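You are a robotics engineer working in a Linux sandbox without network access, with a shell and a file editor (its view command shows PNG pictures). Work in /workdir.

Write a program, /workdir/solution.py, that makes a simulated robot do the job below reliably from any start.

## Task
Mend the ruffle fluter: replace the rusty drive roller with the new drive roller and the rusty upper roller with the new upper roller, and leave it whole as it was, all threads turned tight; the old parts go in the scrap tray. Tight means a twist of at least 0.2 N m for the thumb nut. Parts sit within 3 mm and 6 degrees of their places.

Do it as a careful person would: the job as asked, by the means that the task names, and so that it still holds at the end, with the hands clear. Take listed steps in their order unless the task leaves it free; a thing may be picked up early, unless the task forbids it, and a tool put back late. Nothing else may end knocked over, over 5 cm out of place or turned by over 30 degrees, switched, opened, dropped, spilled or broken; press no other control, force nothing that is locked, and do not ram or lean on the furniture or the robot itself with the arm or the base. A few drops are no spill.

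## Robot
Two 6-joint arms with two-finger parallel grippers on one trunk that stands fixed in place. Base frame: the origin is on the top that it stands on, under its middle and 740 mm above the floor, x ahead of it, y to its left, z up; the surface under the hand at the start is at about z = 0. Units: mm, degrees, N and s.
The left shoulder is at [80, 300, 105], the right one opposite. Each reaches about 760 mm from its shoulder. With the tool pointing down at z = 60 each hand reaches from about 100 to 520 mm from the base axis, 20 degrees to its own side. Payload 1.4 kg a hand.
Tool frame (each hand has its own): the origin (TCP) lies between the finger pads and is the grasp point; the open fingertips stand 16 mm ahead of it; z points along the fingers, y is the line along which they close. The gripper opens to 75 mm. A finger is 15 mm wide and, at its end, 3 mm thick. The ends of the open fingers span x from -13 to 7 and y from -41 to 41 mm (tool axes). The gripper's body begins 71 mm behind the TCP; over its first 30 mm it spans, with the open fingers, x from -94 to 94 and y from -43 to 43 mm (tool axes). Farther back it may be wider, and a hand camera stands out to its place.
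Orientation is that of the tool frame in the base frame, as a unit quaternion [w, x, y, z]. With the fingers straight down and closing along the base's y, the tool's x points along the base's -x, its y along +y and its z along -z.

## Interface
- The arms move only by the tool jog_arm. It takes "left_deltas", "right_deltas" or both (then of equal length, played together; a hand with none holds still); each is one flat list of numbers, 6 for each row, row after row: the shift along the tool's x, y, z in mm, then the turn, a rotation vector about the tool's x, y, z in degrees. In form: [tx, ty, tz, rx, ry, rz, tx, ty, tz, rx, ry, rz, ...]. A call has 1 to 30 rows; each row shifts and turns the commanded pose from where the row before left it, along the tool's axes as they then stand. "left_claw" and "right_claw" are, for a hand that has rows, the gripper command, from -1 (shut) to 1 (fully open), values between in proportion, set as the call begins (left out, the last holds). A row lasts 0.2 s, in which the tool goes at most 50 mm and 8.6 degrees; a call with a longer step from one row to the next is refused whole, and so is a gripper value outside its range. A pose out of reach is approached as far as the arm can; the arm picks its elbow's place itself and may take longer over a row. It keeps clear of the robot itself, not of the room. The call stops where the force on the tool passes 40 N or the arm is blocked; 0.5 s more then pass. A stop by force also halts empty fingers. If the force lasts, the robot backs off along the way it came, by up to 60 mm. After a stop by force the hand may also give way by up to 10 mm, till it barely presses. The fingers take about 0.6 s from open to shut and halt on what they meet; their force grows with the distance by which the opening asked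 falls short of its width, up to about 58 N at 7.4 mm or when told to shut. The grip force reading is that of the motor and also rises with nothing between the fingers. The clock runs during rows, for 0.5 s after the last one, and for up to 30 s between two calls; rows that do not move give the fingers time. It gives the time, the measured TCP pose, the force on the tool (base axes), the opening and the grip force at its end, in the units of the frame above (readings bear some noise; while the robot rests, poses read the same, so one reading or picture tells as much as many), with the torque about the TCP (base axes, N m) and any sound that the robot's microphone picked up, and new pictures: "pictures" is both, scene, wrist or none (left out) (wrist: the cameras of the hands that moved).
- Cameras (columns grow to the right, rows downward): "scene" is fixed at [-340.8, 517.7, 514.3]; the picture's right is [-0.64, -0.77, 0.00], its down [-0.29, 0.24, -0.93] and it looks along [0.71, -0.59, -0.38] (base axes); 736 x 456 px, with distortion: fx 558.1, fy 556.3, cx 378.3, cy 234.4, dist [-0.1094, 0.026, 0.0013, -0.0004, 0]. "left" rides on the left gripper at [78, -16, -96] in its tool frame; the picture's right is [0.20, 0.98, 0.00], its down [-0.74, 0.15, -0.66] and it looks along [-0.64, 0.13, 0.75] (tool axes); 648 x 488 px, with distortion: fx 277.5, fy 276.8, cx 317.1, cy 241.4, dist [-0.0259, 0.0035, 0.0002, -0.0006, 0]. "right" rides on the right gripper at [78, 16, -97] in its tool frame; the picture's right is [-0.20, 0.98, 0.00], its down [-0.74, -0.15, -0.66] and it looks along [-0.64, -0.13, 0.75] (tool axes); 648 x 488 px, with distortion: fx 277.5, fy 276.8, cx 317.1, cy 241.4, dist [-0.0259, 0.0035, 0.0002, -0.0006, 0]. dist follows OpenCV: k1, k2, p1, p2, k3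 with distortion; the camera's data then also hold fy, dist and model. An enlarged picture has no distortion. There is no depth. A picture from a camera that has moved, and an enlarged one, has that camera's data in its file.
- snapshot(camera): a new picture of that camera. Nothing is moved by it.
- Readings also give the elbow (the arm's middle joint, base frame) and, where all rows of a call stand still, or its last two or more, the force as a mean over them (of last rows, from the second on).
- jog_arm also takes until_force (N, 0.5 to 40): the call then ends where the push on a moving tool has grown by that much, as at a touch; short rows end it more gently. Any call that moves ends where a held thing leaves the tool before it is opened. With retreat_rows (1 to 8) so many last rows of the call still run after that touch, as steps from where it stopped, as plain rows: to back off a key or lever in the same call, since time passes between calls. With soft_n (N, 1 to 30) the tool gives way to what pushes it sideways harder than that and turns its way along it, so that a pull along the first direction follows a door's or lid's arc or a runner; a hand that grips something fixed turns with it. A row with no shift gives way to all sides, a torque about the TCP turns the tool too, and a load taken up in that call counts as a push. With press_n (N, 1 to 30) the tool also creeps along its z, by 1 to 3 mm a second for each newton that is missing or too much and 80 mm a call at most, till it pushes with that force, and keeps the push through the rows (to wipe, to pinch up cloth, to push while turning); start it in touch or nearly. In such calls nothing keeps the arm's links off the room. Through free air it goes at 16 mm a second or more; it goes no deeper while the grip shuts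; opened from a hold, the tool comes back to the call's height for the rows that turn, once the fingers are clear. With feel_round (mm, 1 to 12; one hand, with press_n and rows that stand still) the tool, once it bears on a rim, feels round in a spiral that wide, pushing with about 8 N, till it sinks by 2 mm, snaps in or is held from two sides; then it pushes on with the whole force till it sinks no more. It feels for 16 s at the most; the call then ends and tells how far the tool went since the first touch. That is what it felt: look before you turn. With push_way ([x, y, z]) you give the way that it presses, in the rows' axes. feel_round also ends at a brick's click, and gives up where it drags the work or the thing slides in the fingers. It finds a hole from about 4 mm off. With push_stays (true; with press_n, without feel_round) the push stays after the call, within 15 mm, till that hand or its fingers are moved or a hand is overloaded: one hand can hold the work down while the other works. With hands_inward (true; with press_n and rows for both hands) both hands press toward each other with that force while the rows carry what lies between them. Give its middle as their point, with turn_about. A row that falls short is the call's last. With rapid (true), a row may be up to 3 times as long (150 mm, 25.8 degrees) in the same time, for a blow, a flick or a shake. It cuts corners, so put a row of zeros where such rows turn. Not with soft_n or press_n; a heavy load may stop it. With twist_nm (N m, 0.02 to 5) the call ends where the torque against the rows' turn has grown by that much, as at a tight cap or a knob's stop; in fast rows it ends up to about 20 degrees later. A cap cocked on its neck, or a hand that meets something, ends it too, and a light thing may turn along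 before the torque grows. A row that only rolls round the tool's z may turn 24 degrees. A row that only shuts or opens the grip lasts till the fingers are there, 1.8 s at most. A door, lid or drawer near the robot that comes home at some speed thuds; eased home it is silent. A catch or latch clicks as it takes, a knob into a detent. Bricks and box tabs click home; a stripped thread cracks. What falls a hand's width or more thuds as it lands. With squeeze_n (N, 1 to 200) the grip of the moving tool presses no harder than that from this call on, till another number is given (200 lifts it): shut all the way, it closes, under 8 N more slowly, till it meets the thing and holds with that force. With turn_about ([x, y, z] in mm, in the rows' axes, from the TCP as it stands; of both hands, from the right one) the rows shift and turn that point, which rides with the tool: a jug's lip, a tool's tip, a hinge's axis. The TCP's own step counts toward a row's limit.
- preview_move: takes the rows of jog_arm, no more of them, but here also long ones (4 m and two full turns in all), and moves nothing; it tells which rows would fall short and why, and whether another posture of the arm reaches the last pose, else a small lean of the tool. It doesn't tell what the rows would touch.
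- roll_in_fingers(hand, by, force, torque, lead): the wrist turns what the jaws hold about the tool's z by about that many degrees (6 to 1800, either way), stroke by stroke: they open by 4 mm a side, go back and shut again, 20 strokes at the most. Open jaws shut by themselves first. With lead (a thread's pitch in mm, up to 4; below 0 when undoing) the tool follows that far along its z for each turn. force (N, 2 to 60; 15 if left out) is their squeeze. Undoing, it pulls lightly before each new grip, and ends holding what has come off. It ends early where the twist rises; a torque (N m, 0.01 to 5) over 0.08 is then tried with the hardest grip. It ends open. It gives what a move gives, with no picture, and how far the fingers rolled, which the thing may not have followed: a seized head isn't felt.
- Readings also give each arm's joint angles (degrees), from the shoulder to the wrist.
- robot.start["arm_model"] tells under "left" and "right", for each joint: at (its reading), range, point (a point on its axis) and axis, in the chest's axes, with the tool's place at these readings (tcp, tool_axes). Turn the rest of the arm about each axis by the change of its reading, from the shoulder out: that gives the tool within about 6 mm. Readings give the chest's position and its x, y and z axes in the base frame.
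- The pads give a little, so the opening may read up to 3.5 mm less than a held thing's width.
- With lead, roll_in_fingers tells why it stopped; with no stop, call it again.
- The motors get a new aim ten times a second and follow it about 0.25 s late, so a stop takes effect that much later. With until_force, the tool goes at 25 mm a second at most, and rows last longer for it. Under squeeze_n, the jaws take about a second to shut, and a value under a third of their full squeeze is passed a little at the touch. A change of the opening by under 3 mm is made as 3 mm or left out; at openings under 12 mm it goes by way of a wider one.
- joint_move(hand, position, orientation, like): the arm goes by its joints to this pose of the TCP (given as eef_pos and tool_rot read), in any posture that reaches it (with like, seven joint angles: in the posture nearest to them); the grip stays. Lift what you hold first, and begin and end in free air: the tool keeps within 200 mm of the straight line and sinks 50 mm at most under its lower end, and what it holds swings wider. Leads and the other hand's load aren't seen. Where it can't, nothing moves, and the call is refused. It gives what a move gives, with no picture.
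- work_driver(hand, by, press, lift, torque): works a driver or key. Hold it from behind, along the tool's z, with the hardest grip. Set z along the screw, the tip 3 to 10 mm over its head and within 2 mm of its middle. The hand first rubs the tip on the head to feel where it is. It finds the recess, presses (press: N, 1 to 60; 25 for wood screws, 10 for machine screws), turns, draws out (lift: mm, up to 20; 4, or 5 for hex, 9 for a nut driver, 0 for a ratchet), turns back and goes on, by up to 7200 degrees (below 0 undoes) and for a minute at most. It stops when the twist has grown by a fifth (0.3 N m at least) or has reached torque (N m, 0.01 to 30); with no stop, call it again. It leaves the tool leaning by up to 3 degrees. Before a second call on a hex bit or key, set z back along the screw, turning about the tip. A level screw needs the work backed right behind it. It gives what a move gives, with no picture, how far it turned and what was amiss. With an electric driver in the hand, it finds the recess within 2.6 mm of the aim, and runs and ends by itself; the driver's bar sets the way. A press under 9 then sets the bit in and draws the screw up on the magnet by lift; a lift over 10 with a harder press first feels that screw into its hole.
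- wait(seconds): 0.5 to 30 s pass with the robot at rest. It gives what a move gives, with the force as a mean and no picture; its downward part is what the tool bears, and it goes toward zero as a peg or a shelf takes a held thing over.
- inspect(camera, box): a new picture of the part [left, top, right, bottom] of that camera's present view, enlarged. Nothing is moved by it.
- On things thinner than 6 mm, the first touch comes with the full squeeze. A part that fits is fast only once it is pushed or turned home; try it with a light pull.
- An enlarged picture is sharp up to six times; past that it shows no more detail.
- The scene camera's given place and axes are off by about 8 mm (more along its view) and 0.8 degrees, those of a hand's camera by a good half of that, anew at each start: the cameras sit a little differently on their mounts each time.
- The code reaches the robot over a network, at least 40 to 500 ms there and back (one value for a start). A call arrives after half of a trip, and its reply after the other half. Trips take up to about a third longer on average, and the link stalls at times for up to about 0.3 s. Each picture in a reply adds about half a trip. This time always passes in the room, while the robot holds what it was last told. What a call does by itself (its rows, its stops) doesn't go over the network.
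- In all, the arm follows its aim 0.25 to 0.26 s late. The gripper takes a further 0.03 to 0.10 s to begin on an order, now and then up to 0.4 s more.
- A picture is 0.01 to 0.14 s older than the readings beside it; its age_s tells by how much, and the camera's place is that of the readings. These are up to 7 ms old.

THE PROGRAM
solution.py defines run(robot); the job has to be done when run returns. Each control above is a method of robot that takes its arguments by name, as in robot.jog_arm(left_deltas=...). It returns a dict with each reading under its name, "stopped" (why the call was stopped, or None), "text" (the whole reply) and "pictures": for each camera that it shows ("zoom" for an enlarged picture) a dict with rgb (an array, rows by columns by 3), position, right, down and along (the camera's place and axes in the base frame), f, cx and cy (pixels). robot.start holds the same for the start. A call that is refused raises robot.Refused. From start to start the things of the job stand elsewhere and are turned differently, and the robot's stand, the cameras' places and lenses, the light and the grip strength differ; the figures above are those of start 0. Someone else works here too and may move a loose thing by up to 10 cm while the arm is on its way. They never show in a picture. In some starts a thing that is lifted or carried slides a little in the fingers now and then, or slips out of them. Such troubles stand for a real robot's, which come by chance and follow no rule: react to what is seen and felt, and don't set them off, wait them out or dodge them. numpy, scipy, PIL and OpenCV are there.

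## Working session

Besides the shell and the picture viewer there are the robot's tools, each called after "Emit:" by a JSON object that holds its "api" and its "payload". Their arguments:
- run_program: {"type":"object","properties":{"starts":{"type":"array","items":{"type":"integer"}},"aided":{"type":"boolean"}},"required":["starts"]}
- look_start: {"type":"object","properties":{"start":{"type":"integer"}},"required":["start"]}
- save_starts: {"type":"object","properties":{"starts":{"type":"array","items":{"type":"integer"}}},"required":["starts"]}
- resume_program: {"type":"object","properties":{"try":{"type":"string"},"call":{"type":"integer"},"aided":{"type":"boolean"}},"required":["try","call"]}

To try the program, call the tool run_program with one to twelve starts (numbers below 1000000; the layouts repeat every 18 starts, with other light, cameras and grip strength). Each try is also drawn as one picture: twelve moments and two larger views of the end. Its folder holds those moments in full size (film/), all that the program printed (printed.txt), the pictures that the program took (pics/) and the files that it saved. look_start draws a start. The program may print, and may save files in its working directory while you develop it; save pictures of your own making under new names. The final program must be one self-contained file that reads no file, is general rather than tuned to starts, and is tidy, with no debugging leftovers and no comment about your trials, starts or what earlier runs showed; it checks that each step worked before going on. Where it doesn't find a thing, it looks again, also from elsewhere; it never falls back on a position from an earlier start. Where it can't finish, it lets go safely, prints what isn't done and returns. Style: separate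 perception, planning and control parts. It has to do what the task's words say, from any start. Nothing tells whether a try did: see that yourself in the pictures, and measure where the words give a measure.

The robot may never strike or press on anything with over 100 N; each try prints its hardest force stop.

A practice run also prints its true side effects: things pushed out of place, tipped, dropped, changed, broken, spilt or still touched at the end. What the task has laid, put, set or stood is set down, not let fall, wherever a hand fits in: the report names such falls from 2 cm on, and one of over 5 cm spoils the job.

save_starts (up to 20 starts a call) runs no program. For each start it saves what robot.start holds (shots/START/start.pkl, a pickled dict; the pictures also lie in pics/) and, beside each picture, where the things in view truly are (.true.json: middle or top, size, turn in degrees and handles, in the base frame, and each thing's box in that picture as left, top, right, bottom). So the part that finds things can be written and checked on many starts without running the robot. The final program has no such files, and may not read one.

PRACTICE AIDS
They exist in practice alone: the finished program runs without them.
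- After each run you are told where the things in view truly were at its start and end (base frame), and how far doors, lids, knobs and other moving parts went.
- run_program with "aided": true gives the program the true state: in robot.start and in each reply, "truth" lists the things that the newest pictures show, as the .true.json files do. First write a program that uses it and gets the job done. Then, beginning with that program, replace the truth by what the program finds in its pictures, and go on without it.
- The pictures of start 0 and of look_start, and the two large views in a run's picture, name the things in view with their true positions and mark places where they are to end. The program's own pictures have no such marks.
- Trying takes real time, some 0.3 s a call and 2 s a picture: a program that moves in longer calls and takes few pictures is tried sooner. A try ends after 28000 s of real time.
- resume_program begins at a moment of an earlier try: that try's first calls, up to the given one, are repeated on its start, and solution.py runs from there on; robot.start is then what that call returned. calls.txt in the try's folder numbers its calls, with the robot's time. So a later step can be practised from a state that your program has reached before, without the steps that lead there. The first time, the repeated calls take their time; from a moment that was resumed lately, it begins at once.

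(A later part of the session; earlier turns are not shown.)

```bash
cd /workdir && cat src/g_plan.py src/h_arm.py
```

```text
# ================================================================ planning: grips, strokes and free places

Plan = namedtuple("Plan", "arm grasp goal final")
MAST_RADIUS, ARM_FOOT_RADIUS = 38, 55
FINGER_ROOM = 10
LEEWAYS = (0, -4, -10)


def turned_about(axis, tool, degrees, rise=0.0):
    """A tool pose turned about the upright line through a point."""
    return flat(axis[0], axis[1], rise, degrees) @ flat(-axis[0], -axis[1]) @ tool


def stroke_limits(arm, axis, tool):
    """How far, clockwise and anticlockwise, the tool can swing about a stud."""
    limits = []
    for way in (-1, 1):
        degrees = 30
        while degrees < 90 and arm.reaches(turned_about(axis, tool, way * (degrees + 10))):
            degrees += 10
        limits.append(way * degrees)
    return limits


def wrist_turn(arm, tool):
    return abs((yaw_of(tool) - arm.bearing(tool[:3, 3]) + 180) % 360 - 180)


def clear_height(part, where):
    """How far a part has to rise straight up from a pose before it is free of the fluter."""
    in_fluter = np.linalg.norm(where[:2, 3] - part.home[:2, 3]) < 15
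    return max(0, part.home[2, 3] + part.entry + 5 - where[2, 3]) if in_fluter else 0


class Planner:
    """Chooses hands, grasps and places. Where there is no choice with room to spare, it accepts less leeway."""

    def __init__(self, scene, arms):
        self.scene, self.arms = scene, arms

    def nearest_arms(self, *places):
        return sorted(self.arms, key=lambda arm: max(np.linalg.norm(place[:2] - arm.foot[:2]) for place in places))

    def robot_body(self, berth=0):
        """The mast and the arms' feet, with a berth round them."""
        mast = peg(*self.arms[0].belief.robot_frame[:2, 3], (0, 300), 2 * (MAST_RADIUS + berth), "black")
        return [mast] + [peg(*arm.foot[:2], (0, 300), 2 * (ARM_FOOT_RADIUS + berth), "black") for arm in self.arms]

    # ---- grasps

    def has_room(self, tool, opening, obstacles, leeway):
        local = hand_points(opening)
        points, wanted = apply(tool, local), 1 + 0.07 * (16 - local[:, 2]) + leeway
        if gaps(points, self.robot_body()).min() < 2 * leeway:
            return False
        return (np.minimum(points[:, 2], gaps(points, obstacles)) >= wanted).all()

    def handiest(self, arm, part, poses, grasp, leeway):
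        """Of poses of a part, that in which the arm can hold it so with the least turned wrist; None if there is none."""
        obstacles = self.scene.solids_besides([part])
        for where in sorted(poses, key=lambda where: wrist_turn(arm, where @ grasp)):
            tool = where @ grasp
            lean = angle_between(tool[:3, 2], np.array([0, 0, -1.0]))
            if lean > (27 if clear_height(part, where) else 52) or abs(tool[2, 1]) > 0.25 or wrist_turn(arm, tool) > 130:
                continue
            if leeway >= 0 and arm.has_balked_near(tool):
                continue
            if all(arm.reaches(raised(tool, height), 4 + leeway / 4) for height in (0, max(15, clear_height(part, where)))):
                if self.has_room(tool, part.width + 2 * FINGER_ROOM, obstacles + placed(part.solids, where), leeway):
                    return where
        return None

    def transfer(self, part, goals):
        """The first move that takes a part toward one of the goals; the nearer arm and the best grasp come first."""
        for leeway in LEEWAYS:
            plan = self._route(part, goals, leeway)
            if plan:
                return plan
        raise Trouble(f"no hand can take the {part.name} where it has to go")

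    def _route(self, part, goals, leeway):
        """Searches back from the goals, through places where the grip can be changed, to where the part is."""
        grasps = part.grasps()
        holds = [(arm, index) for arm in self.nearest_arms(part.centre, goals[0][:3, 3]) for index in range(len(grasps))]
        stations = [[part.pose], goals]

        @lru_cache(None)
        def held_at(station, arm, index):
            poses = [twin for where in stations[station] for twin in part.twins(where)]
            return self.handiest(arm, part, poses, grasps[index], leeway)

        def link(start, end):
            return next((hold for hold in holds if held_at(start, *hold) is not None
                         and held_at(end, *hold) is not None), None)

        queue = [1]
        for end in queue:
            hold = link(0, end)
            if hold:
                offset = inverse(part.pose) @ held_at(0, *hold)
                return Plan(hold[0], offset @ grasps[hold[1]], held_at(end, *hold) @ inverse(offset), end == 1)
            if all(held_at(0, *hold) is None for hold in holds):
                return None
            if end == 1:
                stations += [[where] for where in self.resting_places(part)]
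            queue += [start for start in range(2, len(stations)) if start not in queue and link(start, end)]
        return None

    def reachable_with(self, arm, part, goals):
        """The first of the goals that a held part can be taken to as it lies in the hand; None if there is none."""
        for leeway in LEEWAYS:
            for goal in goals:
                where = self.handiest(arm, part, part.twins(goal), inverse(part.grip), leeway)
                if where is not None:
                    return where
        return None

    # ---- places

    def free_place(self, part, way, wish, obstacles, berth):
        """A roomy pose for a part that lies in a given way, on the robot's side of the fluter and near a wish.

        Also returns how much room there is round it.
        """
        ticks = [np.linspace(low, high, 2 + int((high - low) / 25)) for low, high in zip(part.low, part.high)]
        body = apply(way, np.stack(np.meshgrid(*ticks), -1).reshape(-1, 3))
        body = np.unique(np.round(body * (1, 1, 0) + (0, 0, 3)), axis=0)
        places = np.array([(x, y, 0) for x in range(-190, -70, 10) for y in range(-280, 281, 10)], float)
        room = gaps((places[:, None] + body).reshape(-1, 3), obstacles + self.robot_body(berth))
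        room = np.minimum(room.reshape(len(places), -1).min(1), 35)
        best = np.argmax(room - 0.1 * np.linalg.norm(places[:, :2] - wish, axis=1))
        return flat(*places[best]) @ way, room[best]

    def parking_places(self):
        """Where the yoke and the nuts wait while the rollers are changed."""
        middle = self.arms[0].belief.robot_frame[1, 3] / 2
        places, obstacles = {}, self.scene.solids(self.scene.known())
        for part in (self.scene.yoke, *self.scene.nuts):
            places[part] = self.free_place(part, part.resting(), (-115, middle + 1.9 * part.home[1, 3]), obstacles, 78)[0]
            obstacles += placed(part.solids, places[part])
        return places

    def resting_places(self, part):
        """Poses in which a part can be left for a while."""
        obstacles = self.scene.solids_besides([part])
        found = [self.free_place(part, way, (-115, y), obstacles, 50) for way in part.ways_to_leave() for y in (100, -100)]
        poses = [where for where, room in found if room > 15]
        if isinstance(part, Roller):
            poses += self.tray_places(part)
        return poses

    def tray_places(self, roller):
        """The rollers lie side by side in the tray, slanted so that the wrist has turn to spare."""
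        tray = self.scene.tray
        along = tray.pose @ (HALF_TURN if abs(yaw_of(tray.pose)) > 90 else np.eye(4)) @ flat(0, 0, 4, -15)
        others = self.scene.solids_besides([roller, tray])
        line = np.array([(0, y, 14) for y in range(-90, 91, 15)])
        places = [along @ flat(x * (-1 if roller.drive else 1), 0) for x in (32, -32, 55, -55, 0)]
        places.sort(key=lambda place: -min(gaps(apply(place, line), others).min(), 35))
        return [places[0] @ way for way in roller.ways_to_lie()]

    def lookouts(self, near):
        """Arms and tool poses for looking at a bench point, and then round it."""
        for offset, aside in [((0, 0), 0), ((0, 0), 60), ((0, 0), -60), ((0, 130), 20), ((0, -130), -20),
                              ((-100, 0), 40), ((100, 0), -40), ((-60, 240), 0), ((-60, -240), 0)]:
            point = np.array([near[0] + offset[0], near[1] + offset[1], 20])
            for arm in self.nearest_arms(point):
                tool = self._lookout(arm, point, aside)
                if tool is not None and self.has_room(tool, FULL_OPENING, [], 8):
                    yield arm, tool
                    break

    def _lookout(self, arm, point, aside):
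        """A tool pose that has a point in the part of the camera's view which the fingers leave free."""
        tool = hand_down((point[0], point[1], 190), arm.bearing(point) + aside, 8)
        for _ in range(2):
            camera, ray = tool @ inverse(arm.eye.mount), tool[:3, :3] @ turn((0, -19, 0))[:, 2]
            target = camera[:3, 3] + ray * (point[2] - camera[2, 3]) / ray[2]
            try:
                tool = arm.leaned(hand_down(tool[:3, 3] + (point - target) * (1, 1, 0), arm.bearing(point) + aside, 8))
            except Trouble:
                return None
        return tool



# ================================================================ control: one arm

FRICTION_LAG = np.array([0.33, 0.66, 0.48, 0.58, 0.42, 0.44])
FULL_OPENING, EMPTY_OPENING = 75.0, 8.0
CRUISE_HEIGHT = 180


def rows_between(start, end, rapid):
    """The fewest rows for jog_arm that lead from one pose to another."""
    twist = twist_of(inverse(start) @ end)
    count = int(max(np.linalg.norm(twist[:3]) / 49, np.linalg.norm(twist[3:]) / (25 if rapid else 8.5))) + 1
    poses = [from_twist(twist * step / count) for step in range(count + 1)]
    return [twist_of(inverse(a) @ b) for a, b in zip(poses, poses[1:])]


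def line_between(start, end, stride):
    twist = twist_of(inverse(start) @ end)
    count = int(max(np.linalg.norm(twist[:3]) / stride, np.linalg.norm(twist[3:]) / 6)) + 1
    return [start @ from_twist(twist * step / count) for step in range(1, count + 1)]


class Arm:
    def __init__(self, robot, hand, scene):
        self.robot, self.hand = robot, hand
        self.side = 1 if hand == "left" else -1
        self.chain = Chain(robot.start, hand)
        self.belief = Belief(self.chain, np.eye(4))
        self.eye = Eye(robot, self, scene)
        self.angles = self.chain.rest.copy()
        self.note(robot.start)
        self.command = self.angles.copy()
        self.balks = []

    # ---- readings

    def note(self, reply):
        self.opening = reply[self.hand + "_opening"]
        self.read(reading_pose(reply, self.hand))
        return reply

    def read(self, tool):
        angles = self.chain.solve(tool, self.angles)
        self.belief.moved(angles - self.angles)
        self.angles = angles

    @property
    def tool(self):
        return self.belief.tool(self.angles)

    def holds(self, width):
        return abs(self.opening - width) < 4

    def steady_twist(self):
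        """The torque on the tool about the upright, as a mean at rest."""
        return self.note(self.robot.wait(seconds=0.5))[self.hand + "_ft_torque"][2]

    # ---- reach

    @property
    def foot(self):
        return apply(self.belief.robot_frame, self.chain.points[0])

    def bearing(self, point):
        """The azimuth of a point as seen from the arm's foot."""
        return np.degrees(np.arctan2(point[1] - self.foot[1], point[0] - self.foot[0]))

    def angles_for(self, target):
        return self.belief.angles(target, self.chain.rest)

    def reaches(self, target, margin=2.5):
        angles = self.angles_for(target)
        miss = np.abs(twist_of(inverse(self.belief.tool(angles)) @ target)).max()
        return self.chain.margin(angles) >= margin and miss < 0.1

    def leaned(self, target, pivot=None):
        """The target, leaning outward about a bench point no more than the wrist needs to reach it."""
        pivot = target[:3, 3] if pivot is None else pivot
        bearing = np.radians(self.bearing(pivot))
        for lean in (0, 1, *range(2, 60, 2)):
            candidate = pose(pivot, turn(lean * np.array([np.sin(bearing), -np.cos(bearing), 0]))) @ pose(-pivot) @ target
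            if self.reaches(candidate, 1.5):
                return candidate
        raise Trouble("a place is out of reach")

    def holding(self, part, where):
        """The tool pose that puts a held part at a pose."""
        return self.leaned(where @ inverse(part.grip), where[:3, 3])

    def has_balked_near(self, target):
        """Whether the arm has failed to get to a like pose before."""
        return any(np.linalg.norm(balk[:3, 3] - target[:3, 3]) < 60 and angle_of(inverse(balk) @ target) < 25
                   for balk in self.balks)

    # ---- motion

    def jog(self, rows, **options):
        options[self.hand + "_deltas"] = [float(value) for row in rows for value in row]
        return self.note(self.robot.jog_arm(**options))

    def follow(self, path, **options):
        """Commands the joints through a path. Returns why it was stopped, if it was."""
        path = [np.clip(angles, self.chain.low + 0.6, self.chain.high - 0.6) for angles in path]
        tools = [self.chain.forward(angles)[0] for angles in [self.command, *path]]
        rows = [row for a, b in zip(tools, tools[1:]) for row in rows_between(a, b, options.get("rapid"))]
        for first in range(0, len(rows), 30):
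            reply = self.jog(rows[first:first + 30], **options)
            if reply["stopped"] or "out of reach" in reply["text"]:
                self.command = self.angles.copy()
                return reply["stopped"] or "out of reach"
        self.command = path[-1]
        return None

    def _drag(self, path, touching=False, **options):
        """Takes the joints through a path, with the command running ahead of them by their friction.

        In free air, whatever else then lies between command and joints is put down to load or drift.
        """
        commands, lead = [], self.command - self.angles
        for before, after in zip([self.angles, *path], path):
            lead = np.clip(lead + 3 * (after - before), -FRICTION_LAG, FRICTION_LAG)
            commands.append(after + lead)
        had_hold = self.opening > EMPTY_OPENING
        stopped = self.follow(commands, **options)
        if stopped and had_hold and self.opening < EMPTY_OPENING:
            raise Trouble(f"a part slipped from the {self.hand} hand")
        if stopped and not touching and np.abs(path[-1] - self.angles).max() > 1.5:
            self.balks.append(self.belief.tool(path[-1]))
            raise Trouble(f"the {self.hand} arm was held up")
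        if not stopped and not touching:
            self.command = self.angles + lead + np.clip(0.6 * (self.command - self.angles - lead), -0.3, 0.3)
        return stopped

    def _joint_path(self, poses, start):
        path = [start]
        for target in poses:
            path.append(self.belief.angles(target, path[-1]))
        return path[1:]

    def sweep(self, poses, **options):
        """Takes the tool through bench poses, one for each row."""
        return self._drag(self._joint_path(poses, self.angles), **options)

    def move(self, target, stride=12.0, **options):
        """Takes the tool along a line to a bench pose, so many mm in a row."""
        return self.sweep(line_between(self.tool, target, stride), **options)

    def travel(self, target):
        """Takes the tool to a bench pose: up, across above everything on the bench, and down."""
        here = self.tool
        shift = twist_of(inverse(here) @ target)
        if np.linalg.norm(target[:2, 3] - here[:2, 3]) < 15 and np.linalg.norm(shift[3:]) < 20:
            return self.move(target, 20)
        up, over = (self.leaned(raised(end, max(0, CRUISE_HEIGHT - end[2, 3]))) for end in (here, target))
        path = self._joint_path(line_between(here, up, 25), self.angles)
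        change = self.angles_for(over) - path[-1]
        count = int(np.abs(change / (4, 5, 6, 7, 7, 7.5)).max()) + 1
        path += [path[-1] + change * step / count for step in range(1, count + 1)]
        return self._drag(path + self._joint_path(line_between(over, target, 22), path[-1]))

    def rise(self, height):
        self.move(self.leaned(raised(self.tool, height)), 15)

    def nudge(self, motion):
        """Moves the command by a small motion in the bench frame, whatever holds the tool back."""
        return self.follow([self.belief.angles(motion @ self.belief.tool(self.command), self.command)])

    def relax(self):
        """Stops pressing on whatever the tool touches."""
        return self.follow([self.angles])

    def settle(self, target, within, tries=4):
        """Works the tool through the joints' friction onto a target in free air."""
        for _ in range(tries):
            shift = (target[:3, 3] - self.tool[:3, 3]) * (1, 1, 0.5)
            if max(np.linalg.norm(shift), angle_of(inverse(self.tool) @ target) / 0.8) < within:
                return
            change = self.angles_for(target) - self.angles
            if np.abs(change).max() > 1.2:
                self.move(target)
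            else:
                self.follow([self.command + 0.9 * change])
                self.command = self.angles + np.clip(self.command - self.angles, -1.8 * FRICTION_LAG, 1.8 * FRICTION_LAG)

    def grip(self, opening):
        claw = float(np.clip(2 * opening / FULL_OPENING - 1, -1, 1))
        self.jog([np.zeros(6)], **{self.hand + "_claw": claw})
```

```bash
cd /workdir && cat src/i_job.py src/z_run.py
```

```text
# ================================================================ control: the job

PITCH, THREAD_LENGTH = 1.0, 6.0
# Readings in N m: the 0.2 asked for plus the wrist's friction, which has to do where the fingers slip, and with a margin.
LEAST_TWIST, FIRM_TWIST = 0.33, 0.42
ATTEMPTS = 8


class Job:
    def __init__(self, robot):
        self.scene = Scene()
        self.arms = [Arm(robot, hand, self.scene) for hand in ("left", "right")]
        self.planner = Planner(self.scene, self.arms)
        self.busy, self.parking = None, {}

    def steps(self):
        """What is to be done, in order. Each step starts from how things stand, so it can be tried again."""
        scene = self.scene
        return [("find the fluter", self.find_fluter),
                ("find the new rollers and the tray", self.survey),
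                *[(f"take off the {part.name}", partial(self.take_off, part)) for part in (*scene.nuts, scene.yoke)],
                *[(f"scrap the {part.name}", partial(self.scrap, part))
                  for part in (scene.rusty_upper, scene.rusty_drive)],
                *[(f"fit the {part.name}", partial(self.fit, part))
                  for part in (scene.new_drive, scene.new_upper, scene.yoke)],
                *[(f"screw on the {nut.name}", partial(self.screw_on, nut)) for nut in scene.nuts],
                ("check the work", self.check)]

    def insist(self, step):
        """Tries a step till it works, freeing the hand after each failure."""
        for attempt in range(ATTEMPTS):
            try:
                if attempt:
                    self.free_hand()
                return step()
            except Trouble:
                if attempt == ATTEMPTS - 1:
                    raise

    def free_hand(self):
        """Leaves the working hand empty, open and clear; what it still holds is set down."""
        arm = self.busy
        if arm is None:
            return
        arm.relax()
        for part in [thing for thing in self.scene.things if thing.holder]:
            if arm.holds(part.width):
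                self.lift(arm, part)
                self.set_down(arm, part, self.refuge(arm, part))
            else:
                part.lose()
        if arm.opening < EMPTY_OPENING:
            arm.rise(20)
        arm.grip(max(arm.opening, 45))
        arm.rise(np.clip(CRUISE_HEIGHT - arm.tool[2, 3], 0, 60))

    # ---- sharing the bench

    def withdraw(self, arm):
        arm.travel(arm.leaned(arm.belief.robot_frame @ hand_down((270, 400 * arm.side, CRUISE_HEIGHT))))

    def use(self, arm):
        """One arm works at a time; the other waits at its side."""
        if self.busy not in (None, arm):
            self.withdraw(self.busy)
        self.busy = arm

    def leave(self):
        self.free_hand()
        self.use(None)

    # ---- finding things

    def find_fluter(self):
        for arm in self.arms:
            arm.belief = Belief(arm.chain, np.eye(4))
            calibrated = arm.eye.calibrate()
            self.withdraw(arm)
            if not calibrated and not arm.eye.calibrate():
                raise Trouble(f"the {arm.hand} camera does not show its fingers")
        for arm in self.arms:
            self.use(arm)
            for x, y, toward in ((290, 20, -45), (250, 100, -20), (250, -60, -70), (330, 60, -70)):
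                arm.travel(arm.leaned(hand_down((x, y * arm.side, 200), 0, 15, toward * arm.side)))
                if arm.eye.find_fluter():
                    break
            else:
                raise Trouble("the fluter is not to be seen")
            for yaw in (-10, -80):
                arm.travel(arm.leaned(hand_down((0, 30 * arm.side, 185), yaw * arm.side)))
                arm.eye.anchor()

    def survey(self):
        self.search(self.scene.tray, (0, -280))
        self.search(self.scene.cradle, (0, 280)).eye.sort_out_cradle()
        self.parking = self.planner.parking_places()

    def search(self, thing, near):
        """Looks for a thing from one place after another, round a bench point. Returns the arm that saw it."""
        for arm, tool in self.planner.lookouts(near):
            self.use(arm)
            if all(other.holder is not arm for other in self.scene.things):
                arm.grip(FULL_OPENING)
            arm.travel(tool)
            if arm.eye.sight(thing):
                return arm
        raise Trouble(f"the {thing.name} is not to be seen")

    def locate(self, thing):
        """Finds a thing again if it has been lost, and first whatever it lay in."""
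        if thing.dropped_at is not None:
            stand = self.scene.stand_of(thing)
            if stand:
                self.search(stand, stand.centre)
            self.search(thing, apply(thing.dropped_at, thing.middle))

    def expect(self, arm, thing, *looseness):
        """Makes sure by a look that a thing is where it is believed to be."""
        if not arm.eye.spot(thing, *looseness):
            thing.lose()
            raise Trouble(f"the {thing.name} is not where it was")

    # ---- handling

    def check_held(self, arm, part):
        if not arm.holds(part.width):
            raise Trouble(f"the {part.name} is not in the hand")

    def reach_for(self, part, goals):
        """Brings the open fingers round a part. Returns the plan for taking it toward one of the goals."""
        plan = self.planner.transfer(part, goals)
        arm, mounted = plan.arm, part in self.scene.fluter()
        self.use(arm)
        arm.grip(part.width + 2 * FINGER_ROOM)
        arm.travel(arm.leaned(raised(part.pose @ plan.grasp, max(45, 20 + clear_height(part, part.pose)))))
        for looseness in ((5, 3), (2, 1)):
            if mounted:
                arm.eye.anchor()
            self.expect(arm, part, *((0.7, 0.3) if mounted else looseness))
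            arm.settle(part.pose @ plan.grasp, 1.5, 1 if looseness[0] > 2 else 4)
        return plan

    def lift(self, arm, part):
        arm.move(raised(arm.tool, max(clear_height(part, part.pose) + 3, 15)), 8)
        self.check_held(arm, part)

    def pick(self, part, goals):
        """Ends holding a part with a grip that suits one of the goals. Returns the plan for getting there."""
        for _ in range(4):
            self.locate(part)
            plan = self.reach_for(part, goals)
            arm = plan.arm
            if isinstance(part, Nut) and part in self.scene.fluter():
                self.unscrew(arm, part, plan.grasp)
            else:
                arm.grip(0)
                part.holder, part.grip = arm, inverse(arm.tool) @ part.pose
                self.check_held(arm, part)
            self.lift(arm, part)
            if plan.final:
                return plan
            self.set_down(arm, part, plan.goal)
        raise Trouble(f"the {part.name} cannot be gripped as it has to be")

    def hover(self, arm, part, where):
        """Carries a held part to a pose in free air. Tells whether it was seen how it lies in the hand there."""
        self.use(arm)
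        arm.travel(arm.holding(part, where))
        self.check_held(arm, part)
        return arm.eye.gauge(part)

    def lower(self, arm, part, goal):
        """Lowers a held part toward a pose till something stops it. Returns how far above the pose it is then."""
        top = part.pose[2, 3] - goal[2, 3]
        while top > -15:
            arm.move(arm.holding(part, raised(goal, top - 10)), 3.5, touching=True)
            top, before = part.pose[2, 3] - goal[2, 3], top
            if top > before - 5.5:
                break
        self.check_held(arm, part)
        return top

    def feel_for(self, arm, part, goal):
        """Slides a part that has come down on a rim to its place, and then round that. Tells whether it sank in."""
        level = part.pose[2, 3]
        arm.nudge(pose((0, 0, -3)))
        for aim in [np.zeros(2)] + [1.5 * turn((0, 0, angle))[:2, 0] for angle in range(0, 360, 60)]:
            for _ in range(4):
                miss = goal[:2, 3] + aim - part.pose[:2, 3]
                if np.linalg.norm(miss) < 0.5:
                    break
                arm.nudge(flat(*unit(miss) * np.clip(1.5 * np.linalg.norm(miss), 1.4, 2.5)))
                if part.pose[2, 3] < level - 1.2:
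                    return True
        return False

    def let_go(self, arm, part, where):
        arm.relax()
        part.put(where)
        part.askew = False
        arm.grip(part.width + 2 * FINGER_ROOM - 2)
        arm.rise(max(45, 20 + clear_height(part, where)))

    def set_down(self, arm, part, goal):
        """Lowers a held part till its support stops it, and lets go."""
        self.hover(arm, part, raised(goal, 25))
        arm.move(arm.holding(part, raised(goal, 8)), 6)
        if self.lower(arm, part, goal) > 10:
            arm.balks.append(goal @ inverse(part.grip))
            raise Trouble(f"the {part.name} does not get down")
        self.let_go(arm, part, goal)
        self.expect(arm, part, 5, 3)

    def refuge(self, arm, part):
        """Where a held part can be set down as it lies in the hand; best where it came from."""
        came_from = [] if clear_height(part, part.last_rest) else [part.last_rest]
        goal = self.planner.reachable_with(arm, part, came_from + self.planner.resting_places(part))
        if goal is None:
            raise Trouble(f"there is no place to set the {part.name} down")
        return goal

    def seat(self, arm, part, goal):
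        """Brings a held part over its place in the fluter and eases it in."""
        above = raised(goal, clear_height(part, goal))
        self.hover(arm, part, raised(above, 22))
        for _ in range(4):
            arm.move(arm.holding(part, raised(above, 4)))
            arm.eye.anchor()
            self.check_held(arm, part)
            if not arm.eye.gauge(part) or self.planner.reachable_with(arm, part, [goal]) is None:
                raise Trouble(f"the {part.name} lies badly in the hand")
            arm.settle(arm.holding(part, above), 0.8)
            top = self.lower(arm, part, goal)
            for _ in range(3):
                if top < part.play / 2 or not self.feel_for(arm, part, goal):
                    break
                top = self.lower(arm, part, goal)
            if top < part.play and part.is_at(goal, 7, 8):
                return
            arm.relax()
        raise Trouble(f"the {part.name} does not go into its place")

    # ---- thumb nuts

    def swing(self, arm, nut, tool, start, end, rise, pace=15, **options):
        """Swings the tool about the nut's stud from one angle to another, so many degrees in a row."""
        angles = np.linspace(start, end, int(abs(end - start) / pace) + 2)[1:]
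        return arm.sweep([turned_about(nut.home[:2, 3], tool, angle, rise) for angle in angles], rapid=True, **options)

    def regrip(self, arm, nut, tool, start, end, look):
        """Lets go of a nut on its stud and swings back for another stroke; tool is the grasp at its seat."""
        arm.grip(nut.width + 2 * FINGER_ROOM - 1)
        self.swing(arm, nut, tool, start, end, nut.pose[2, 3] - PLATE_TOP)
        if look:
            arm.eye.anchor()
            self.expect(arm, nut, 0.2, 0.1, 0.5)
        arm.settle(turned_about(nut.home[:2, 3], tool, end, nut.pose[2, 3] - PLATE_TOP), 1.5 if look else 3, 2)
        arm.grip(0)
        self.check_held(arm, nut)

    def pulls_off(self, arm):
        """Tries a gripped nut with a pull, and tells whether it came along."""
        before = arm.tool
        arm.move(raised(before, 15), 8, touching=True)
        if arm.tool[2, 3] - before[2, 3] > 6:
            return True
        arm.relax()
        return False

    def unscrew(self, arm, nut, grasp):
        """Turns the nut between the open fingers till a pull lifts it off its stud. Ends holding it."""
        tool = pose(nut.home[:3, 3], nut.pose[:3, :3]) @ grasp
        low, high = stroke_limits(arm, nut.home[:2, 3], tool)
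        arm.grip(0)
        start = 0
        for stroke in range(40):
            height = min(THREAD_LENGTH, nut.pose[2, 3] - PLATE_TOP + PITCH * (high - start) / 360)
            self.swing(arm, nut, tool, start, high, height + 2, touching=True)
            self.check_held(arm, nut)
            nut.put(pose(nut.home[:3, 3] + (0, 0, height), nut.pose[:3, :3]))
            if height > THREAD_LENGTH - 1.2 * PITCH and self.pulls_off(arm):
                nut.holder, nut.grip = arm, inverse(grasp)
                return self.check_held(arm, nut)
            start = low
            self.regrip(arm, nut, tool, high, low, stroke % 4 == 0)
        raise Trouble(f"the {nut.name} does not come off")

    def tighten(self, arm, nut):
        """Turns a gripped nut on by small steps. Tells whether the twist shows that it is tight."""
        twists = []
        for _ in range(16):
            arm.nudge(turned_about(nut.home[:2, 3], np.eye(4), -2))
            twists.append(arm.steady_twist())
            if twists[-1] >= FIRM_TWIST:
                return True
        return np.median(twists[-5:]) >= LEAST_TWIST

    def screw_down(self, arm, nut, grasp):
        """Runs a gripped nut down its stud till the twist rises, then tightens it with a fresh grip."""
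        seated = nut.home @ flat(0, 0, 0, yaw_of(nut.pose))
        held, tool = seated @ inverse(nut.pose) @ arm.tool, seated @ grasp
        nut.put(raised(seated, np.clip(nut.pose[2, 3] - PLATE_TOP, 0, THREAD_LENGTH)))
        low, high = stroke_limits(arm, nut.home[:2, 3], tool)
        start = 0
        for stroke in range(40):
            height = nut.pose[2, 3] - PLATE_TOP
            press = 4 if height > THREAD_LENGTH - PITCH else 1
            stopped = self.swing(arm, nut, tool if stroke else held, start, low, height - press,
                                 8 if height < PITCH else 15, touching=True, twist_nm=0.2)
            end = (yaw_of(arm.tool) - yaw_of(tool) + 180) % 360 - 180
            nut.put(raised(nut.pose, -min(height, PITCH * (start - end) / 360)))
            start = high / 2 if stopped else high
            self.regrip(arm, nut, tool, end, start, stopped or stroke % 4 == 2)
            if stopped and self.tighten(arm, nut):
                return self.let_go(arm, nut, nut.pose)
        raise Trouble(f"the {nut.name} does not get tight")

    # ---- steps

    def take_off(self, part):
        self.locate(part)
        if not part.is_at(self.parking[part], 30, 15):
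            plan = self.pick(part, [self.parking[part]])
            self.set_down(plan.arm, part, plan.goal)

    def in_tray(self, roller):
        tray = self.scene.tray
        return all(tray.covers(corner) and corner[2] < 60 for corner in roller.corners(-10))

    def scrap(self, roller):
        tray = self.scene.tray
        self.locate(tray)
        self.locate(roller)
        if not self.in_tray(roller):
            plan = self.pick(roller, self.planner.tray_places(roller))
            self.hover(plan.arm, roller, raised(plan.goal, 120))
            if not plan.arm.eye.spot(tray, 5, 2, good=0.7):
                self.search(tray, tray.centre)
            goal = self.planner.reachable_with(plan.arm, roller, self.planner.tray_places(roller))
            self.set_down(plan.arm, roller, plan.goal if goal is None else goal)

    def check_seat(self, arm, part):
        arm.eye.anchor()
        self.expect(arm, part, 1, 0.5, 1.0, 0.7)
        if not part.is_at(part.home, 2.5, 2.5):
            part.askew = True
            raise Trouble(f"the {part.name} does not sit in its place")

    def fit(self, part):
        self.locate(part)
        if not part.is_at(part.home, 2.5, 2.5):
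            plan = self.pick(part, [part.home])
            self.seat(plan.arm, part, plan.goal)
            self.let_go(plan.arm, part, plan.goal)
            self.check_seat(plan.arm, part)

    def screw_on(self, nut):
        self.locate(nut)
        if nut in self.scene.fluter() and not nut.askew:
            plan = self.reach_for(nut, [nut.home])
            plan.arm.grip(0)
        else:
            plan = self.pick(nut, [nut.home])
            self.seat(plan.arm, nut, raised(plan.goal, THREAD_LENGTH))
        self.screw_down(plan.arm, nut, plan.grasp)
        self.check_seat(plan.arm, nut)

    def check(self):
        """A last look at the tray, in case its load has been moved."""
        for roller in (self.scene.rusty_upper, self.scene.rusty_drive):
            roller.lose()
            self.scrap(roller)
        self.leave()


def run(robot):
    job = Job(robot)
    steps = job.steps()
    for index, (_, step) in enumerate(steps):
        try:
            job.insist(step)
        except (Trouble, robot.Refused) as trouble:
            print(f"Stopped: {trouble}. Not done: " + "; ".join(name for name, _ in steps[index:]) + ".")
            with suppress(Trouble, robot.Refused):
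                job.insist(job.leave)
            return
    print("The fluter is mended and the rusty rollers are in the scrap tray.")
```

```bash
cd /workdir && cat dev/mk.sh dev/debug.py dev/job.py dev/lg.sh dev/lib.py dev/tr.py dev/mont.py dev/t11.py dev/x5.py; ls runs | tail -20; nproc; df -h /workdir | tail -1
```

```text
#!/bin/bash
# usage: mk.sh [run step [until]] ; EXP=file adds an experiment
cd /workdir; cat src/*.py dev/debug.py dev/job.py > solution.py
if [ -n "$1" ] && [ "$1" != - ]; then echo "RESUME=('$1','$2')" >> solution.py; grep "CHECKPOINT $2 " runs/$1/log.txt; else echo "RESUME=None" >> solution.py; fi
echo "UNTIL=${3:-99}" >> solution.py
[ -n "$EXP" ] && cat dev/$EXP >> solution.py
python3 -m py_compile solution.py; date

# ---- development hooks
import pickle as _pk, os as _os, time as _time
_LOG=open('log.txt','w')
np.set_printoptions(suppress=True,linewidth=200,precision=2)
class Spy:
    def __init__(s,robot): s._r=robot;s.start=robot.start;s.Refused=robot.Refused;s.n=0;s.last=robot.start
    def __getattr__(s,name):
        f=getattr(s._r,name)
        def call(**kw):
            o=f(**kw);s.n+=1;_rec(s.n,name,kw,o)
            if 'truth' in o: s.truth=o['truth']
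            if name not in('snapshot','inspect'):
                s.last=o;h='left' if 'left_deltas' in kw or kw.get('hand')=='left' else 'right'
                extra=[l for l in o['text'].split('\n') if not l.startswith(('left_','right_','chest','time_s')) and 'joints allow' not in l]
                k={a:(b if 'deltas' not in a else (len(b)//6,np.reshape(b,(-1,6)).sum(0).round(1).tolist())) for a,b in kw.items()}
                log(f"  #{s.n} t{o.get('time_s')} {name} {k} -> p{o.get(h+'_eef_pos')} F{o.get(h+'_contact_force')} M{o.get(h+'_ft_torque')} op{o.get(h+'_opening')} g{o.get(h+'_gripper_force')} {o['stopped'] or ''} {' | '.join(extra)}")
            else: s.pic=next(iter(o['pictures'].values()))
            return o
        return call
def _rec(n,name,kw,o):
    _os.makedirs('rec',exist_ok=True);o=dict(o)
    if o.get('pictures'): o['pictures']={k:{**p,'rgb':cv2.imencode('.jpg',np.asarray(p['rgb']),[1,97,cv2.IMWRITE_JPEG_SAMPLING_FACTOR,cv2.IMWRITE_JPEG_SAMPLING_FACTOR_444])[1]} for k,p in o['pictures'].items()}
    _pk.dump((name,kw,o),open(f'rec/{n:04d}.pkl','wb'))
def _enc(o,seen):
    if isinstance(o,Spy): return ('@robot',)
    if isinstance(o,tuple) and hasattr(o,'_fields'): return ('@nt',type(o).__name__,[_enc(x,seen) for x in o])
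    if isinstance(o,(list,tuple)): return ('@seq',type(o).__name__,[_enc(x,seen) for x in o])
    if isinstance(o,dict): return ('@dict',[(_enc(k,seen),_enc(v,seen)) for k,v in o.items()])
    if type(o).__module__==Spy.__module__ and hasattr(o,'__dict__'):
        if id(o) in seen: return ('@ref',id(o))
        seen.add(id(o));return ('@obj',id(o),type(o).__name__,[(k,_enc(v,seen)) for k,v in o.__dict__.items()])
    return ('@raw',o)
def _dec(e,robot,seen):
    k=e[0]
    if k=='@robot': return robot
    if k=='@nt': return globals()[e[1]](*[_dec(x,robot,seen) for x in e[2]])
    if k=='@seq': return {'list':list,'tuple':tuple}[e[1]](_dec(x,robot,seen) for x in e[2])
    if k=='@dict': return {_dec(a,robot,seen):_dec(v,robot,seen) for a,v in e[1]}
    if k=='@ref': return seen[e[1]]
    if k=='@obj':
        o=seen[e[1]]=object.__new__(globals()[e[2]])
        for a,v in e[3]: o.__dict__[a]=_dec(v,robot,seen)
        return o
    return e[1]
def save(robot,name,state):
    _os.makedirs('ck',exist_ok=True);log(f'CHECKPOINT {name} call {robot.n}')
    _pk.dump((robot.n,robot.start,_N[0],_enc(state,set())),open(f'ck/{name}.pkl','wb'))
def load(robot,run,name):
    robot.n,robot.start,_N[0],e=_pk.load(open(f'/workdir/runs/{run}/ck/{name}.pkl','rb'));return _dec(e,robot,{})
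def log(*a): print(*a,file=_LOG,flush=True)
_match=match;_edges_of=edges_of;_N=[0]
def edges_of(view,solids,others=()):
    f=_edges_of(view,solids,others);f.args=([tuple(s) for s in solids],[tuple(s) for s in others]);return f
def match(view,edges_at,prior,cov):
    t=_time.time();m=_match(view,edges_at,prior,cov);_N[0]+=1;_os.makedirs('fits',exist_ok=True)
    log(f'  fit{_N[0]} score {m.score:.2f} n{m.count} f{view.focal:.0f} d{twist_of(inverse(prior)@m.pose).round(1)} sd{np.sqrt(np.diag(m.covariance)).round(1)} {_time.time()-t:.1f}s')
    im=((view.rgb/255.)**.7*255).astype(np.uint8)
    for p in edges_at(m.pose).pixels: cv2.circle(im,tuple((p*8).astype(int)),8,(0,255,255),-1,cv2.LINE_AA,3)
    cv2.imwrite(f'fits/{_N[0]:03d}.jpg',im[...,::-1])
    if hasattr(edges_at,'args'):
        _pk.dump(dict(png=cv2.imencode('.png',view.rgb)[1],free=cv2.imencode('.png',view.free)[1],f=view.focal,c=view.centre,args=edges_at.args,prior=prior,cov=cov,found=tuple(m)),open(f'fits/{_N[0]:03d}.pkl','wb'))
    return m

# ---- development runner
_DEPTH=[0];_JOB=[None]
def _short(a):
    if isinstance(a,(Arm,)): return a.hand
    if isinstance(a,Thing): return a.name
    if isinstance(a,np.ndarray): return str(twist_of(a).round(1).tolist()) if a.shape==(4,4) else str(a.round(1).tolist())
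    if isinstance(a,float): return f'{a:.1f}'
    if isinstance(a,(View,)): return 'view'
    if isinstance(a,(tuple,list)): return '('+','.join(_short(x) for x in a)+')'
    if callable(a): return ''
    return str(a)
_ORG=[None]
def _truth(job,th):
    r=job.arms[0].robot;T=getattr(r,'truth',None)
    if not T or th.pose is None: return ''
    if _ORG[0] is None: _ORG[0]=_origin(job)
    key={'yoke':'fluter yoke','cradle':'roller cradle'}.get(th.name,'thumb nut' if 'nut' in th.name else th.name)
    c=apply(th.pose,(th.low+th.high)/2)+_ORG[0]
    c=[(np.linalg.norm(c-t['centre']),(c-t['centre']).round(1).tolist(),t['tilt']) for t in T if t['name']==key and 'centre' in t]
    return f' err{min(c)[1]} tilt{min(c)[2]}' if c else ' (no truth)'
def _origin(job):
    o=inverse(job.arms[0].belief.robot_frame)[:3,3];return np.array([260 if o[0]<285 else 310,50*round(o[1]/50),0])
def _wrap(cls,name):
    f=getattr(cls,name)
    def g(self,*a,**k):
        quiet=cls is not Job or name in('gauge','check_held','swing','use','expect','locate','insist','in_tray')
        if not quiet: log('>'*(_DEPTH[0]+1),name,*map(_short,a))
        _DEPTH[0]+=1
        try: o=f(self,*a,**k)
        except Trouble as e:
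            if not hasattr(e,'told'): log('!!',name,e,'call',_JOB[0].arms[0].robot.n);e.told=1
            raise
        finally: _DEPTH[0]-=1
        th=[x for x in a if isinstance(x,Thing)]
        if (cls is Eye or name=='seat') and th: log('  =',name,th[0].name,_short(o),_short(th[0].pose),_truth(_JOB[0],th[0]),('grip '+_short(th[0].grip)) if th[0].holder else '')
        if cls is Planner: log('  =',name,_short(o))
        if name=='anchor' and not o: log('  = anchor False')
        return o
    setattr(cls,name,g)
for _n,_f in list(Job.__dict__.items()):
    if callable(_f) and not _n.startswith('_') and _n!='steps': _wrap(Job,_n)
for _n in('spot','gauge','sight','anchor'): _wrap(Eye,_n)
_wrap(Planner,'transfer')
_steps=Job.steps
def run_dev(robot,resume=None,until=99):
    robot=Spy(robot);first=0;job=None
    if resume: job,first=load(robot,*resume)
    init=Job.__init__
    def steps(self):
        _JOB[0]=self
        def mk(i,step):
            def go():
                if i<first or i>until: return
                step()
                if i<12: save(robot,str(i+1),(self,i+1))
            return go
        return [(n,mk(i,s)) for i,(n,s) in enumerate(_steps(self))]
    Job.steps=steps
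    if job is not None:
        def init(self,r): self.__dict__=job.__dict__
        Job.__init__=init
    _run(robot)
_run=run
def run(robot): run_dev(robot,RESUME,UNTIL)
#!/bin/bash
sed -e "s/'\(left\|right\)_deltas'://; s/jog_arm //; s/\(_claw': -\?[01]\.[0-9]\?[0-9]\?\)[0-9]*/\1/; s/np.float64//g; s/array//g; s/(1, \[0.0, 0.0, 0.0, 0.0, 0.0, 0.0\])//" "$@" | cut -c1-${W:-220}
import glob,pickle,sys
sys.path.insert(0,'/workdir/dev')
for _f in sorted(glob.glob('/workdir/src/[a-y]_*.py')): exec(compile(open(_f).read(),_f,'exec'))
np.set_printoptions(suppress=True,linewidth=200,precision=2)
from mont import mont
def overlay(view,edges,k=1,col=(0,255,255),im=None,gamma=1):
    if im is None: im=cv2.resize(((view.rgb/255.)**gamma*255).astype(np.uint8),None,fx=k,fy=k,interpolation=cv2.INTER_CUBIC)
    for p in edges.pixels: cv2.circle(im,tuple(((p+.5)*k*8-4).astype(int)),8,col,-1,cv2.LINE_AA,3)
    return im
def reading(r,h):
    w,x,y,z=r[h+'_tool_rot'];return pose(r[h+'_eef_pos'],Rotation.from_quat([x,y,z,w]).as_matrix())
def calib(pic,r,h):
    v=View(pic);nom=inverse(camera_pose(pic))@reading(r,h);op=r[h+'_opening']
    A=adjoint(inverse(nom));m=match(v,lambda T:finger_edges(v,T,op),nom,A@spread(4,4,4,.3,.3,.3)@A.T)
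    return v,nom,m
def recs(run):
    return {int(f[-8:-4]):pickle.load(open(f,'rb')) for f in sorted(glob.glob(f'/workdir/runs/{run}/rec/*.pkl'))}
def pic_of(o):
    p=dict(next(iter(o['pictures'].values())));p['rgb']=cv2.imdecode(p['rgb'],1);return p
def view_of(rgb,f,c,free=None):
    v=object.__new__(View);v.rgb=rgb;v.focal=f;v.centre=c;v.size=np.array(rgb.shape[1::-1]);v.free=np.ones(rgb.shape[:2],np.uint8) if free is None else free;v._blurred={};return v
def wire(v,solids,im=None,col=(255,255,0),k=1):
    if im is None: im=cv2.resize(v.rgb,None,fx=k,fy=k,interpolation=cv2.INTER_CUBIC)
    P=np.vstack([outline(s,1.5)[:,0] for s in solids]);P=P[v.shows(P)];d,_=cast(solids,P);P=P[d>1-.6/P[:,2]]
    for p in v.project(P): cv2.circle(im,tuple(((p+.5)*k*8-4).astype(int)),6,col,-1,cv2.LINE_AA,3)
    return im
def load_fit(run,n):
    d=pickle.load(open(f'/workdir/runs/{run}/fits/{n:03d}.pkl','rb'))
    v=view_of(cv2.imdecode(d['png'],1),d['f'],d['c'],cv2.imdecode(d['free'],0))
    return v,[Solid(*s) for s in d['args'][0]],[Solid(*s) for s in d['args'][1]],d['prior'],d['cov'],Match(*d['found'])
import pickle,sys,glob
run,name,a,b=sys.argv[1],sys.argv[2],int(sys.argv[3]),int(sys.argv[4])
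for n in range(a,b+1):
    try: f,kw,o=pickle.load(open(f'/workdir/runs/{run}/rec/{n:04d}.pkl','rb'))
    except FileNotFoundError: continue
    if f!='jog_arm': continue
    h='left' if 'left_deltas' in kw else 'right'
    print(n,len(kw[h+'_deltas'])//6,kw.get(h+'_claw',''),o[h+'_eef_pos'],o[h+'_joint angles'][-1],o[h+'_opening'],[{k:v for k,v in t.items() if k not in('name','size','box','boxes','handles')} for t in o.get('truth',[]) if name in t['name']][:int(sys.argv[5]) if len(sys.argv)>5 else 1])
import sys,glob
from PIL import Image,ImageDraw
def mont(fs,out,cols=2,w=648,h=488):
    W=Image.new('RGB',(w*cols,h*((len(fs)+cols-1)//cols)))
    for i,f in enumerate(fs):
        im=(Image.open(f) if isinstance(f,str) else Image.fromarray(f)).convert('RGB').resize((w,h),Image.LANCZOS)
        ImageDraw.Draw(im).text((3,3),f.split('/')[-1] if isinstance(f,str) else str(i),fill=(255,255,0))
        W.paste(im,((i%cols)*w,(i//cols)*h))
    W.save(out)
if __name__=='__main__':
    c=int(sys.argv[1]); w=int(sys.argv[2]); mont(sys.argv[3:],'/workdir/pics/m.png',c,w,w*488//648)
from lib import *
import time,json
class R: start=pickle.load(open('/workdir/shots/0/start.pkl','rb'))
def layout(s):
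    T={}
    for f in glob.glob(f'/workdir/shots/{s}/**/*.true.json',recursive=True):
        for t in (lambda d:d if isinstance(d,list) else d['things'])(json.load(open(f))):
            if 'centre' in t:T[t['name']]=t
    o=np.array(T['fluter yoke']['centre'])*(1,1,0);J=Job(R);S=J.scene
    for A in J.arms: A.belief=Belief(A.chain,flat(*o))
    c=T['roller cradle'];S.cradle.put(flat(*(c['centre']-o)[:2],0,c['yaw']+90));S.tray.put(flat(0,-290))
    S.new_drive.put(S.cradle.pose@flat(-40,0,35));S.new_upper.put(S.cradle.pose@flat(40,0,35))
    return J,S,o
if __name__=='__main__':
  for s in range(18):
    J,S,o=layout(s);P=J.planner;out=[];t=time.time();park=P.parking_places()
    def do(th,g):
        for lee in LEEWAYS:
            p=P._route(th,g,lee)
            if p: break
        else: out.append('FAIL');th.put(g[0]);return
        th.put(p.goal);out.append(f"{p.arm.hand[0]}{angle_between(p.grasp[:3,2],-np.eye(3)[2]):.0f}"+(f'L{lee}' if lee else '')+('' if p.final else 'VIA')+(str((g[0][:2,3]+o[:2]).astype(int).tolist()) if g[0][2,3]==0 else ''))
    for th in(*S.nuts,S.yoke): do(th,[park[th]])
    for th in(S.rusty_upper,S.rusty_drive): do(th,P.tray_places(th))
    for th in(S.new_drive,S.new_upper,S.yoke,*S.nuts): do(th,[th.home])
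    print(s,o[:2],*out,round(time.time()-t,1))
def feel_for(job,arm,part,goal):
    level=part.pose[2,3];n=0
    for aim in [np.zeros(2)]+[1.6*turn((0,0,a))[:2,0] for a in range(0,360,60)]:
        for _ in range(5):
            miss=goal[:2,3]+aim-part.pose[:2,3]
            if np.linalg.norm(miss)<0.5: break
            arm.nudge(flat(*(unit(miss)*np.clip(1.5*np.linalg.norm(miss),1.2,2.5))));n+=1
            log('   N',aim.round(1),(part.pose[:3,3]-part.home[:3,3]).round(1),arm.robot.last[arm.hand+'_contact_force'])
            if part.pose[2,3]<level-1.5: return n
    return False
def run(robot):
    R=Spy(robot);job,_=load(R,'022_start7','10');_JOB[0]=job;nut=job.scene.nuts[0]
    plan=job.pick(nut,[nut.home]);arm=plan.arm;goal=raised(plan.goal,THREAD_LENGTH)
    above=raised(goal,clear_height(nut,goal));job.hover(arm,nut,raised(above,22))
    for k,(off,bias) in enumerate([((2,0),(0,0)),((0,2),(0,0)),((-2,0),(0,0)),((0,-2.5),(0,0)),((1.5,0),(1.5,0)),((0,-1.5),(0,-1.5)),((-2,2),(-2,2)),((0,2.5),(0,2.5))]):
        arm.move(raised(above,2)@inverse(nut.grip));arm.eye.anchor();job.gauge(arm,nut)
        sh=pose((*off,0));arm.settle(sh@above@inverse(nut.grip),.8)
        arm.move(sh@raised(goal,1)@inverse(nut.grip),3.5,touching=True)
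        log('BEFORE',off,bias,_short(nut.pose),_truth(job,nut))
        if nut.pose[2,3]>104:
            n=feel_for(job,arm,nut,pose((*bias,0))@goal)
            log('AFTER',n,_short(nut.pose),_truth(job,nut))
            if n:
                arm.move(raised(arm.tool,-9),3.5,touching=True);log('DOWN',_short(nut.pose),_truth(job,nut))
        arm.relax();arm.move(raised(arm.tool,12),4)
        log('UP',_short(nut.pose))
020_start4
021_start6
022_start0
022_start5
022_start6
022_start7
023_start7
024_start7
025_start19
025_start20
025_start21
025_start22
025_start23
025_start24
025_start25
025_start26
025_start27
025_start28
025_start30
025_start34
2
/dev/vda        252G  6.0G   76G   8% /
```

```bash
cd /workdir && grep -n "fit1[0-9] \|fit2[0-5] \|sight\|spot" runs/025_start26/log.txt | head -24 | cut -c1-200; python3 dev/mont.py 3 520 runs/025_start26/fits/{015,016,017,018,019,020}.jpg runs/025_start27/fits/{015,017,018}.jpg
```

```text
28:  fit10 score 0.98 n316 f310 d[-10.2  -0.5   2.   -0.4   0.4  -0.1] sd[0.2 0.1 0.1 0.1 0.1 0.1] 0.3s
29:  fit11 score 0.66 n291 f310 d[-16.7  24.2   0.1  -0.1   0.2   0.2] sd[0.3 0.7 0.5 0.2 0.2 0.1] 3.7s
30:  fit12 score 0.33 n408 f439 d[70.6  1.9  0.1  0.1  0.   0.8] sd[0.8 0.3 0.6 0.2 0.2 0.3] 7.5s
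31:  fit13 score 0.38 n330 f439 d[ -0.1 -15.2   0.3   0.1  -0.1   1.9] sd[0.4 0.4 0.5 0.1 0.2 0.2] 5.1s
32:  = sight scrap tray True [-0.4, -290.9, 0.6, -0.2, 0.4, -0.2]  err[-0.3, -0.9, 0.6] tilt0 
38:  fit14 score 0.88 n323 f278 d[ 6.1  4.   0.1  0.1  0.3 -0.1] sd[0.3 0.4 0.5 0.1 0.1 0.2] 1.0s
39:  fit15 score 0.63 n311 f459 d[-20.7   1.    2.    0.2  -0.1  -0.1] sd[0.1 0.1 0.2 0.2 0.2 0.1] 5.8s
40:  fit16 score 0.48 n219 f459 d[ 5.1 68.  -0.8  0.1  0.1 -0.1] sd[0.3 0.4 0.5 0.2 0.2 0.3] 6.0s
41:  fit17 score 0.61 n249 f327 d[24.2  0.7  1.4  0.2 -0.  -0.2] sd[0.3 0.2 0.3 0.2 0.2 0.2] 5.2s
42:  fit18 score 0.66 n209 f327 d[ 4.2 -0.4 -0.6  0.1  0.1  0.2] sd[0.3 0.4 0.5 0.2 0.2 0.2] 4.1s
43:  = sight cradle True [-80.3, 321.6, -0.1, 0.0, 0.1, 77.8]  err[-57.2, 18.6, -0.6] tilt0 
44:  fit19 score 0.02 n364 f400 d[ 0. -0. -0. -0. -0.  0.] sd[0.4 0.4 0.6 0.1 0.1 0.2] 2.1s
45:  fit20 score 0.01 n280 f400 d[ 0. -0. -0. -0.  0.  0.] sd[0.5 0.4 0.6 0.1 0.1 0.2] 2.3s
46:  fit21 score 0.01 n280 f400 d[ 0. -0. -0. -0.  0.  0.] sd[0.5 0.4 0.6 0.1 0.1 0.2] 2.1s
47:  fit22 score 0.03 n361 f400 d[-0.   0.1  0.1 -0.  -0.   0. ] sd[0.4 0.3 0.5 0.1 0.1 0.1] 2.1s
55:  fit23 score 0.81 n675 f278 d[ 0.5  0.3 -0.3  0.1  0.   0.1] sd[0.1 0.2 0.3 0.1 0.1 0.1] 6.7s
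56:  fit24 score 0.92 n63 f1140 d[ 0.1  0.   0.  -0.  -0.  -0. ] sd[0.3 0.3 0.4 0.2 0.2 0.3] 0.3s
57:  = spot left thumb nut True [-20.9, 74.0, 95.0, -0.0, -0.0, -0.0]  err[0.1, 0.0, 0.0] tilt0 
59:  fit25 score 0.77 n595 f278 d[ 1.1 -0.2  0.1  0.  -0.1  0.1] sd[0.1 0.1 0.2 0.1 0.1 0.1] 3.5s
61:  = spot left thumb nut True [-20.9, 73.9, 95.0, -0.0, -0.0, 0.0]  err[0.1, -0.1, 0.0] tilt0 
71:  = spot left thumb nut True [-21.0, 74.0, 95.4, -0.0, -0.0, 0.0]  err[0.0, -0.0, 0.4] tilt0 
95:  = spot left thumb nut True [-21.0, 74.0, 97.4, -0.0, 0.0, 0.0]  err[0.0, -0.0, 0.4] tilt0 
119:  = spot left thumb nut True [-21.0, 74.0, 99.4, -0.0, 0.0, 0.0]  err[0.0, 0.0, 0.4] tilt0 
166:  = spot left thumb nut True [-119.6, 140.1, 0.0, -0.0, -0.0, -0.0]  err[1.4, -2.8, 0.0] tilt0 
```

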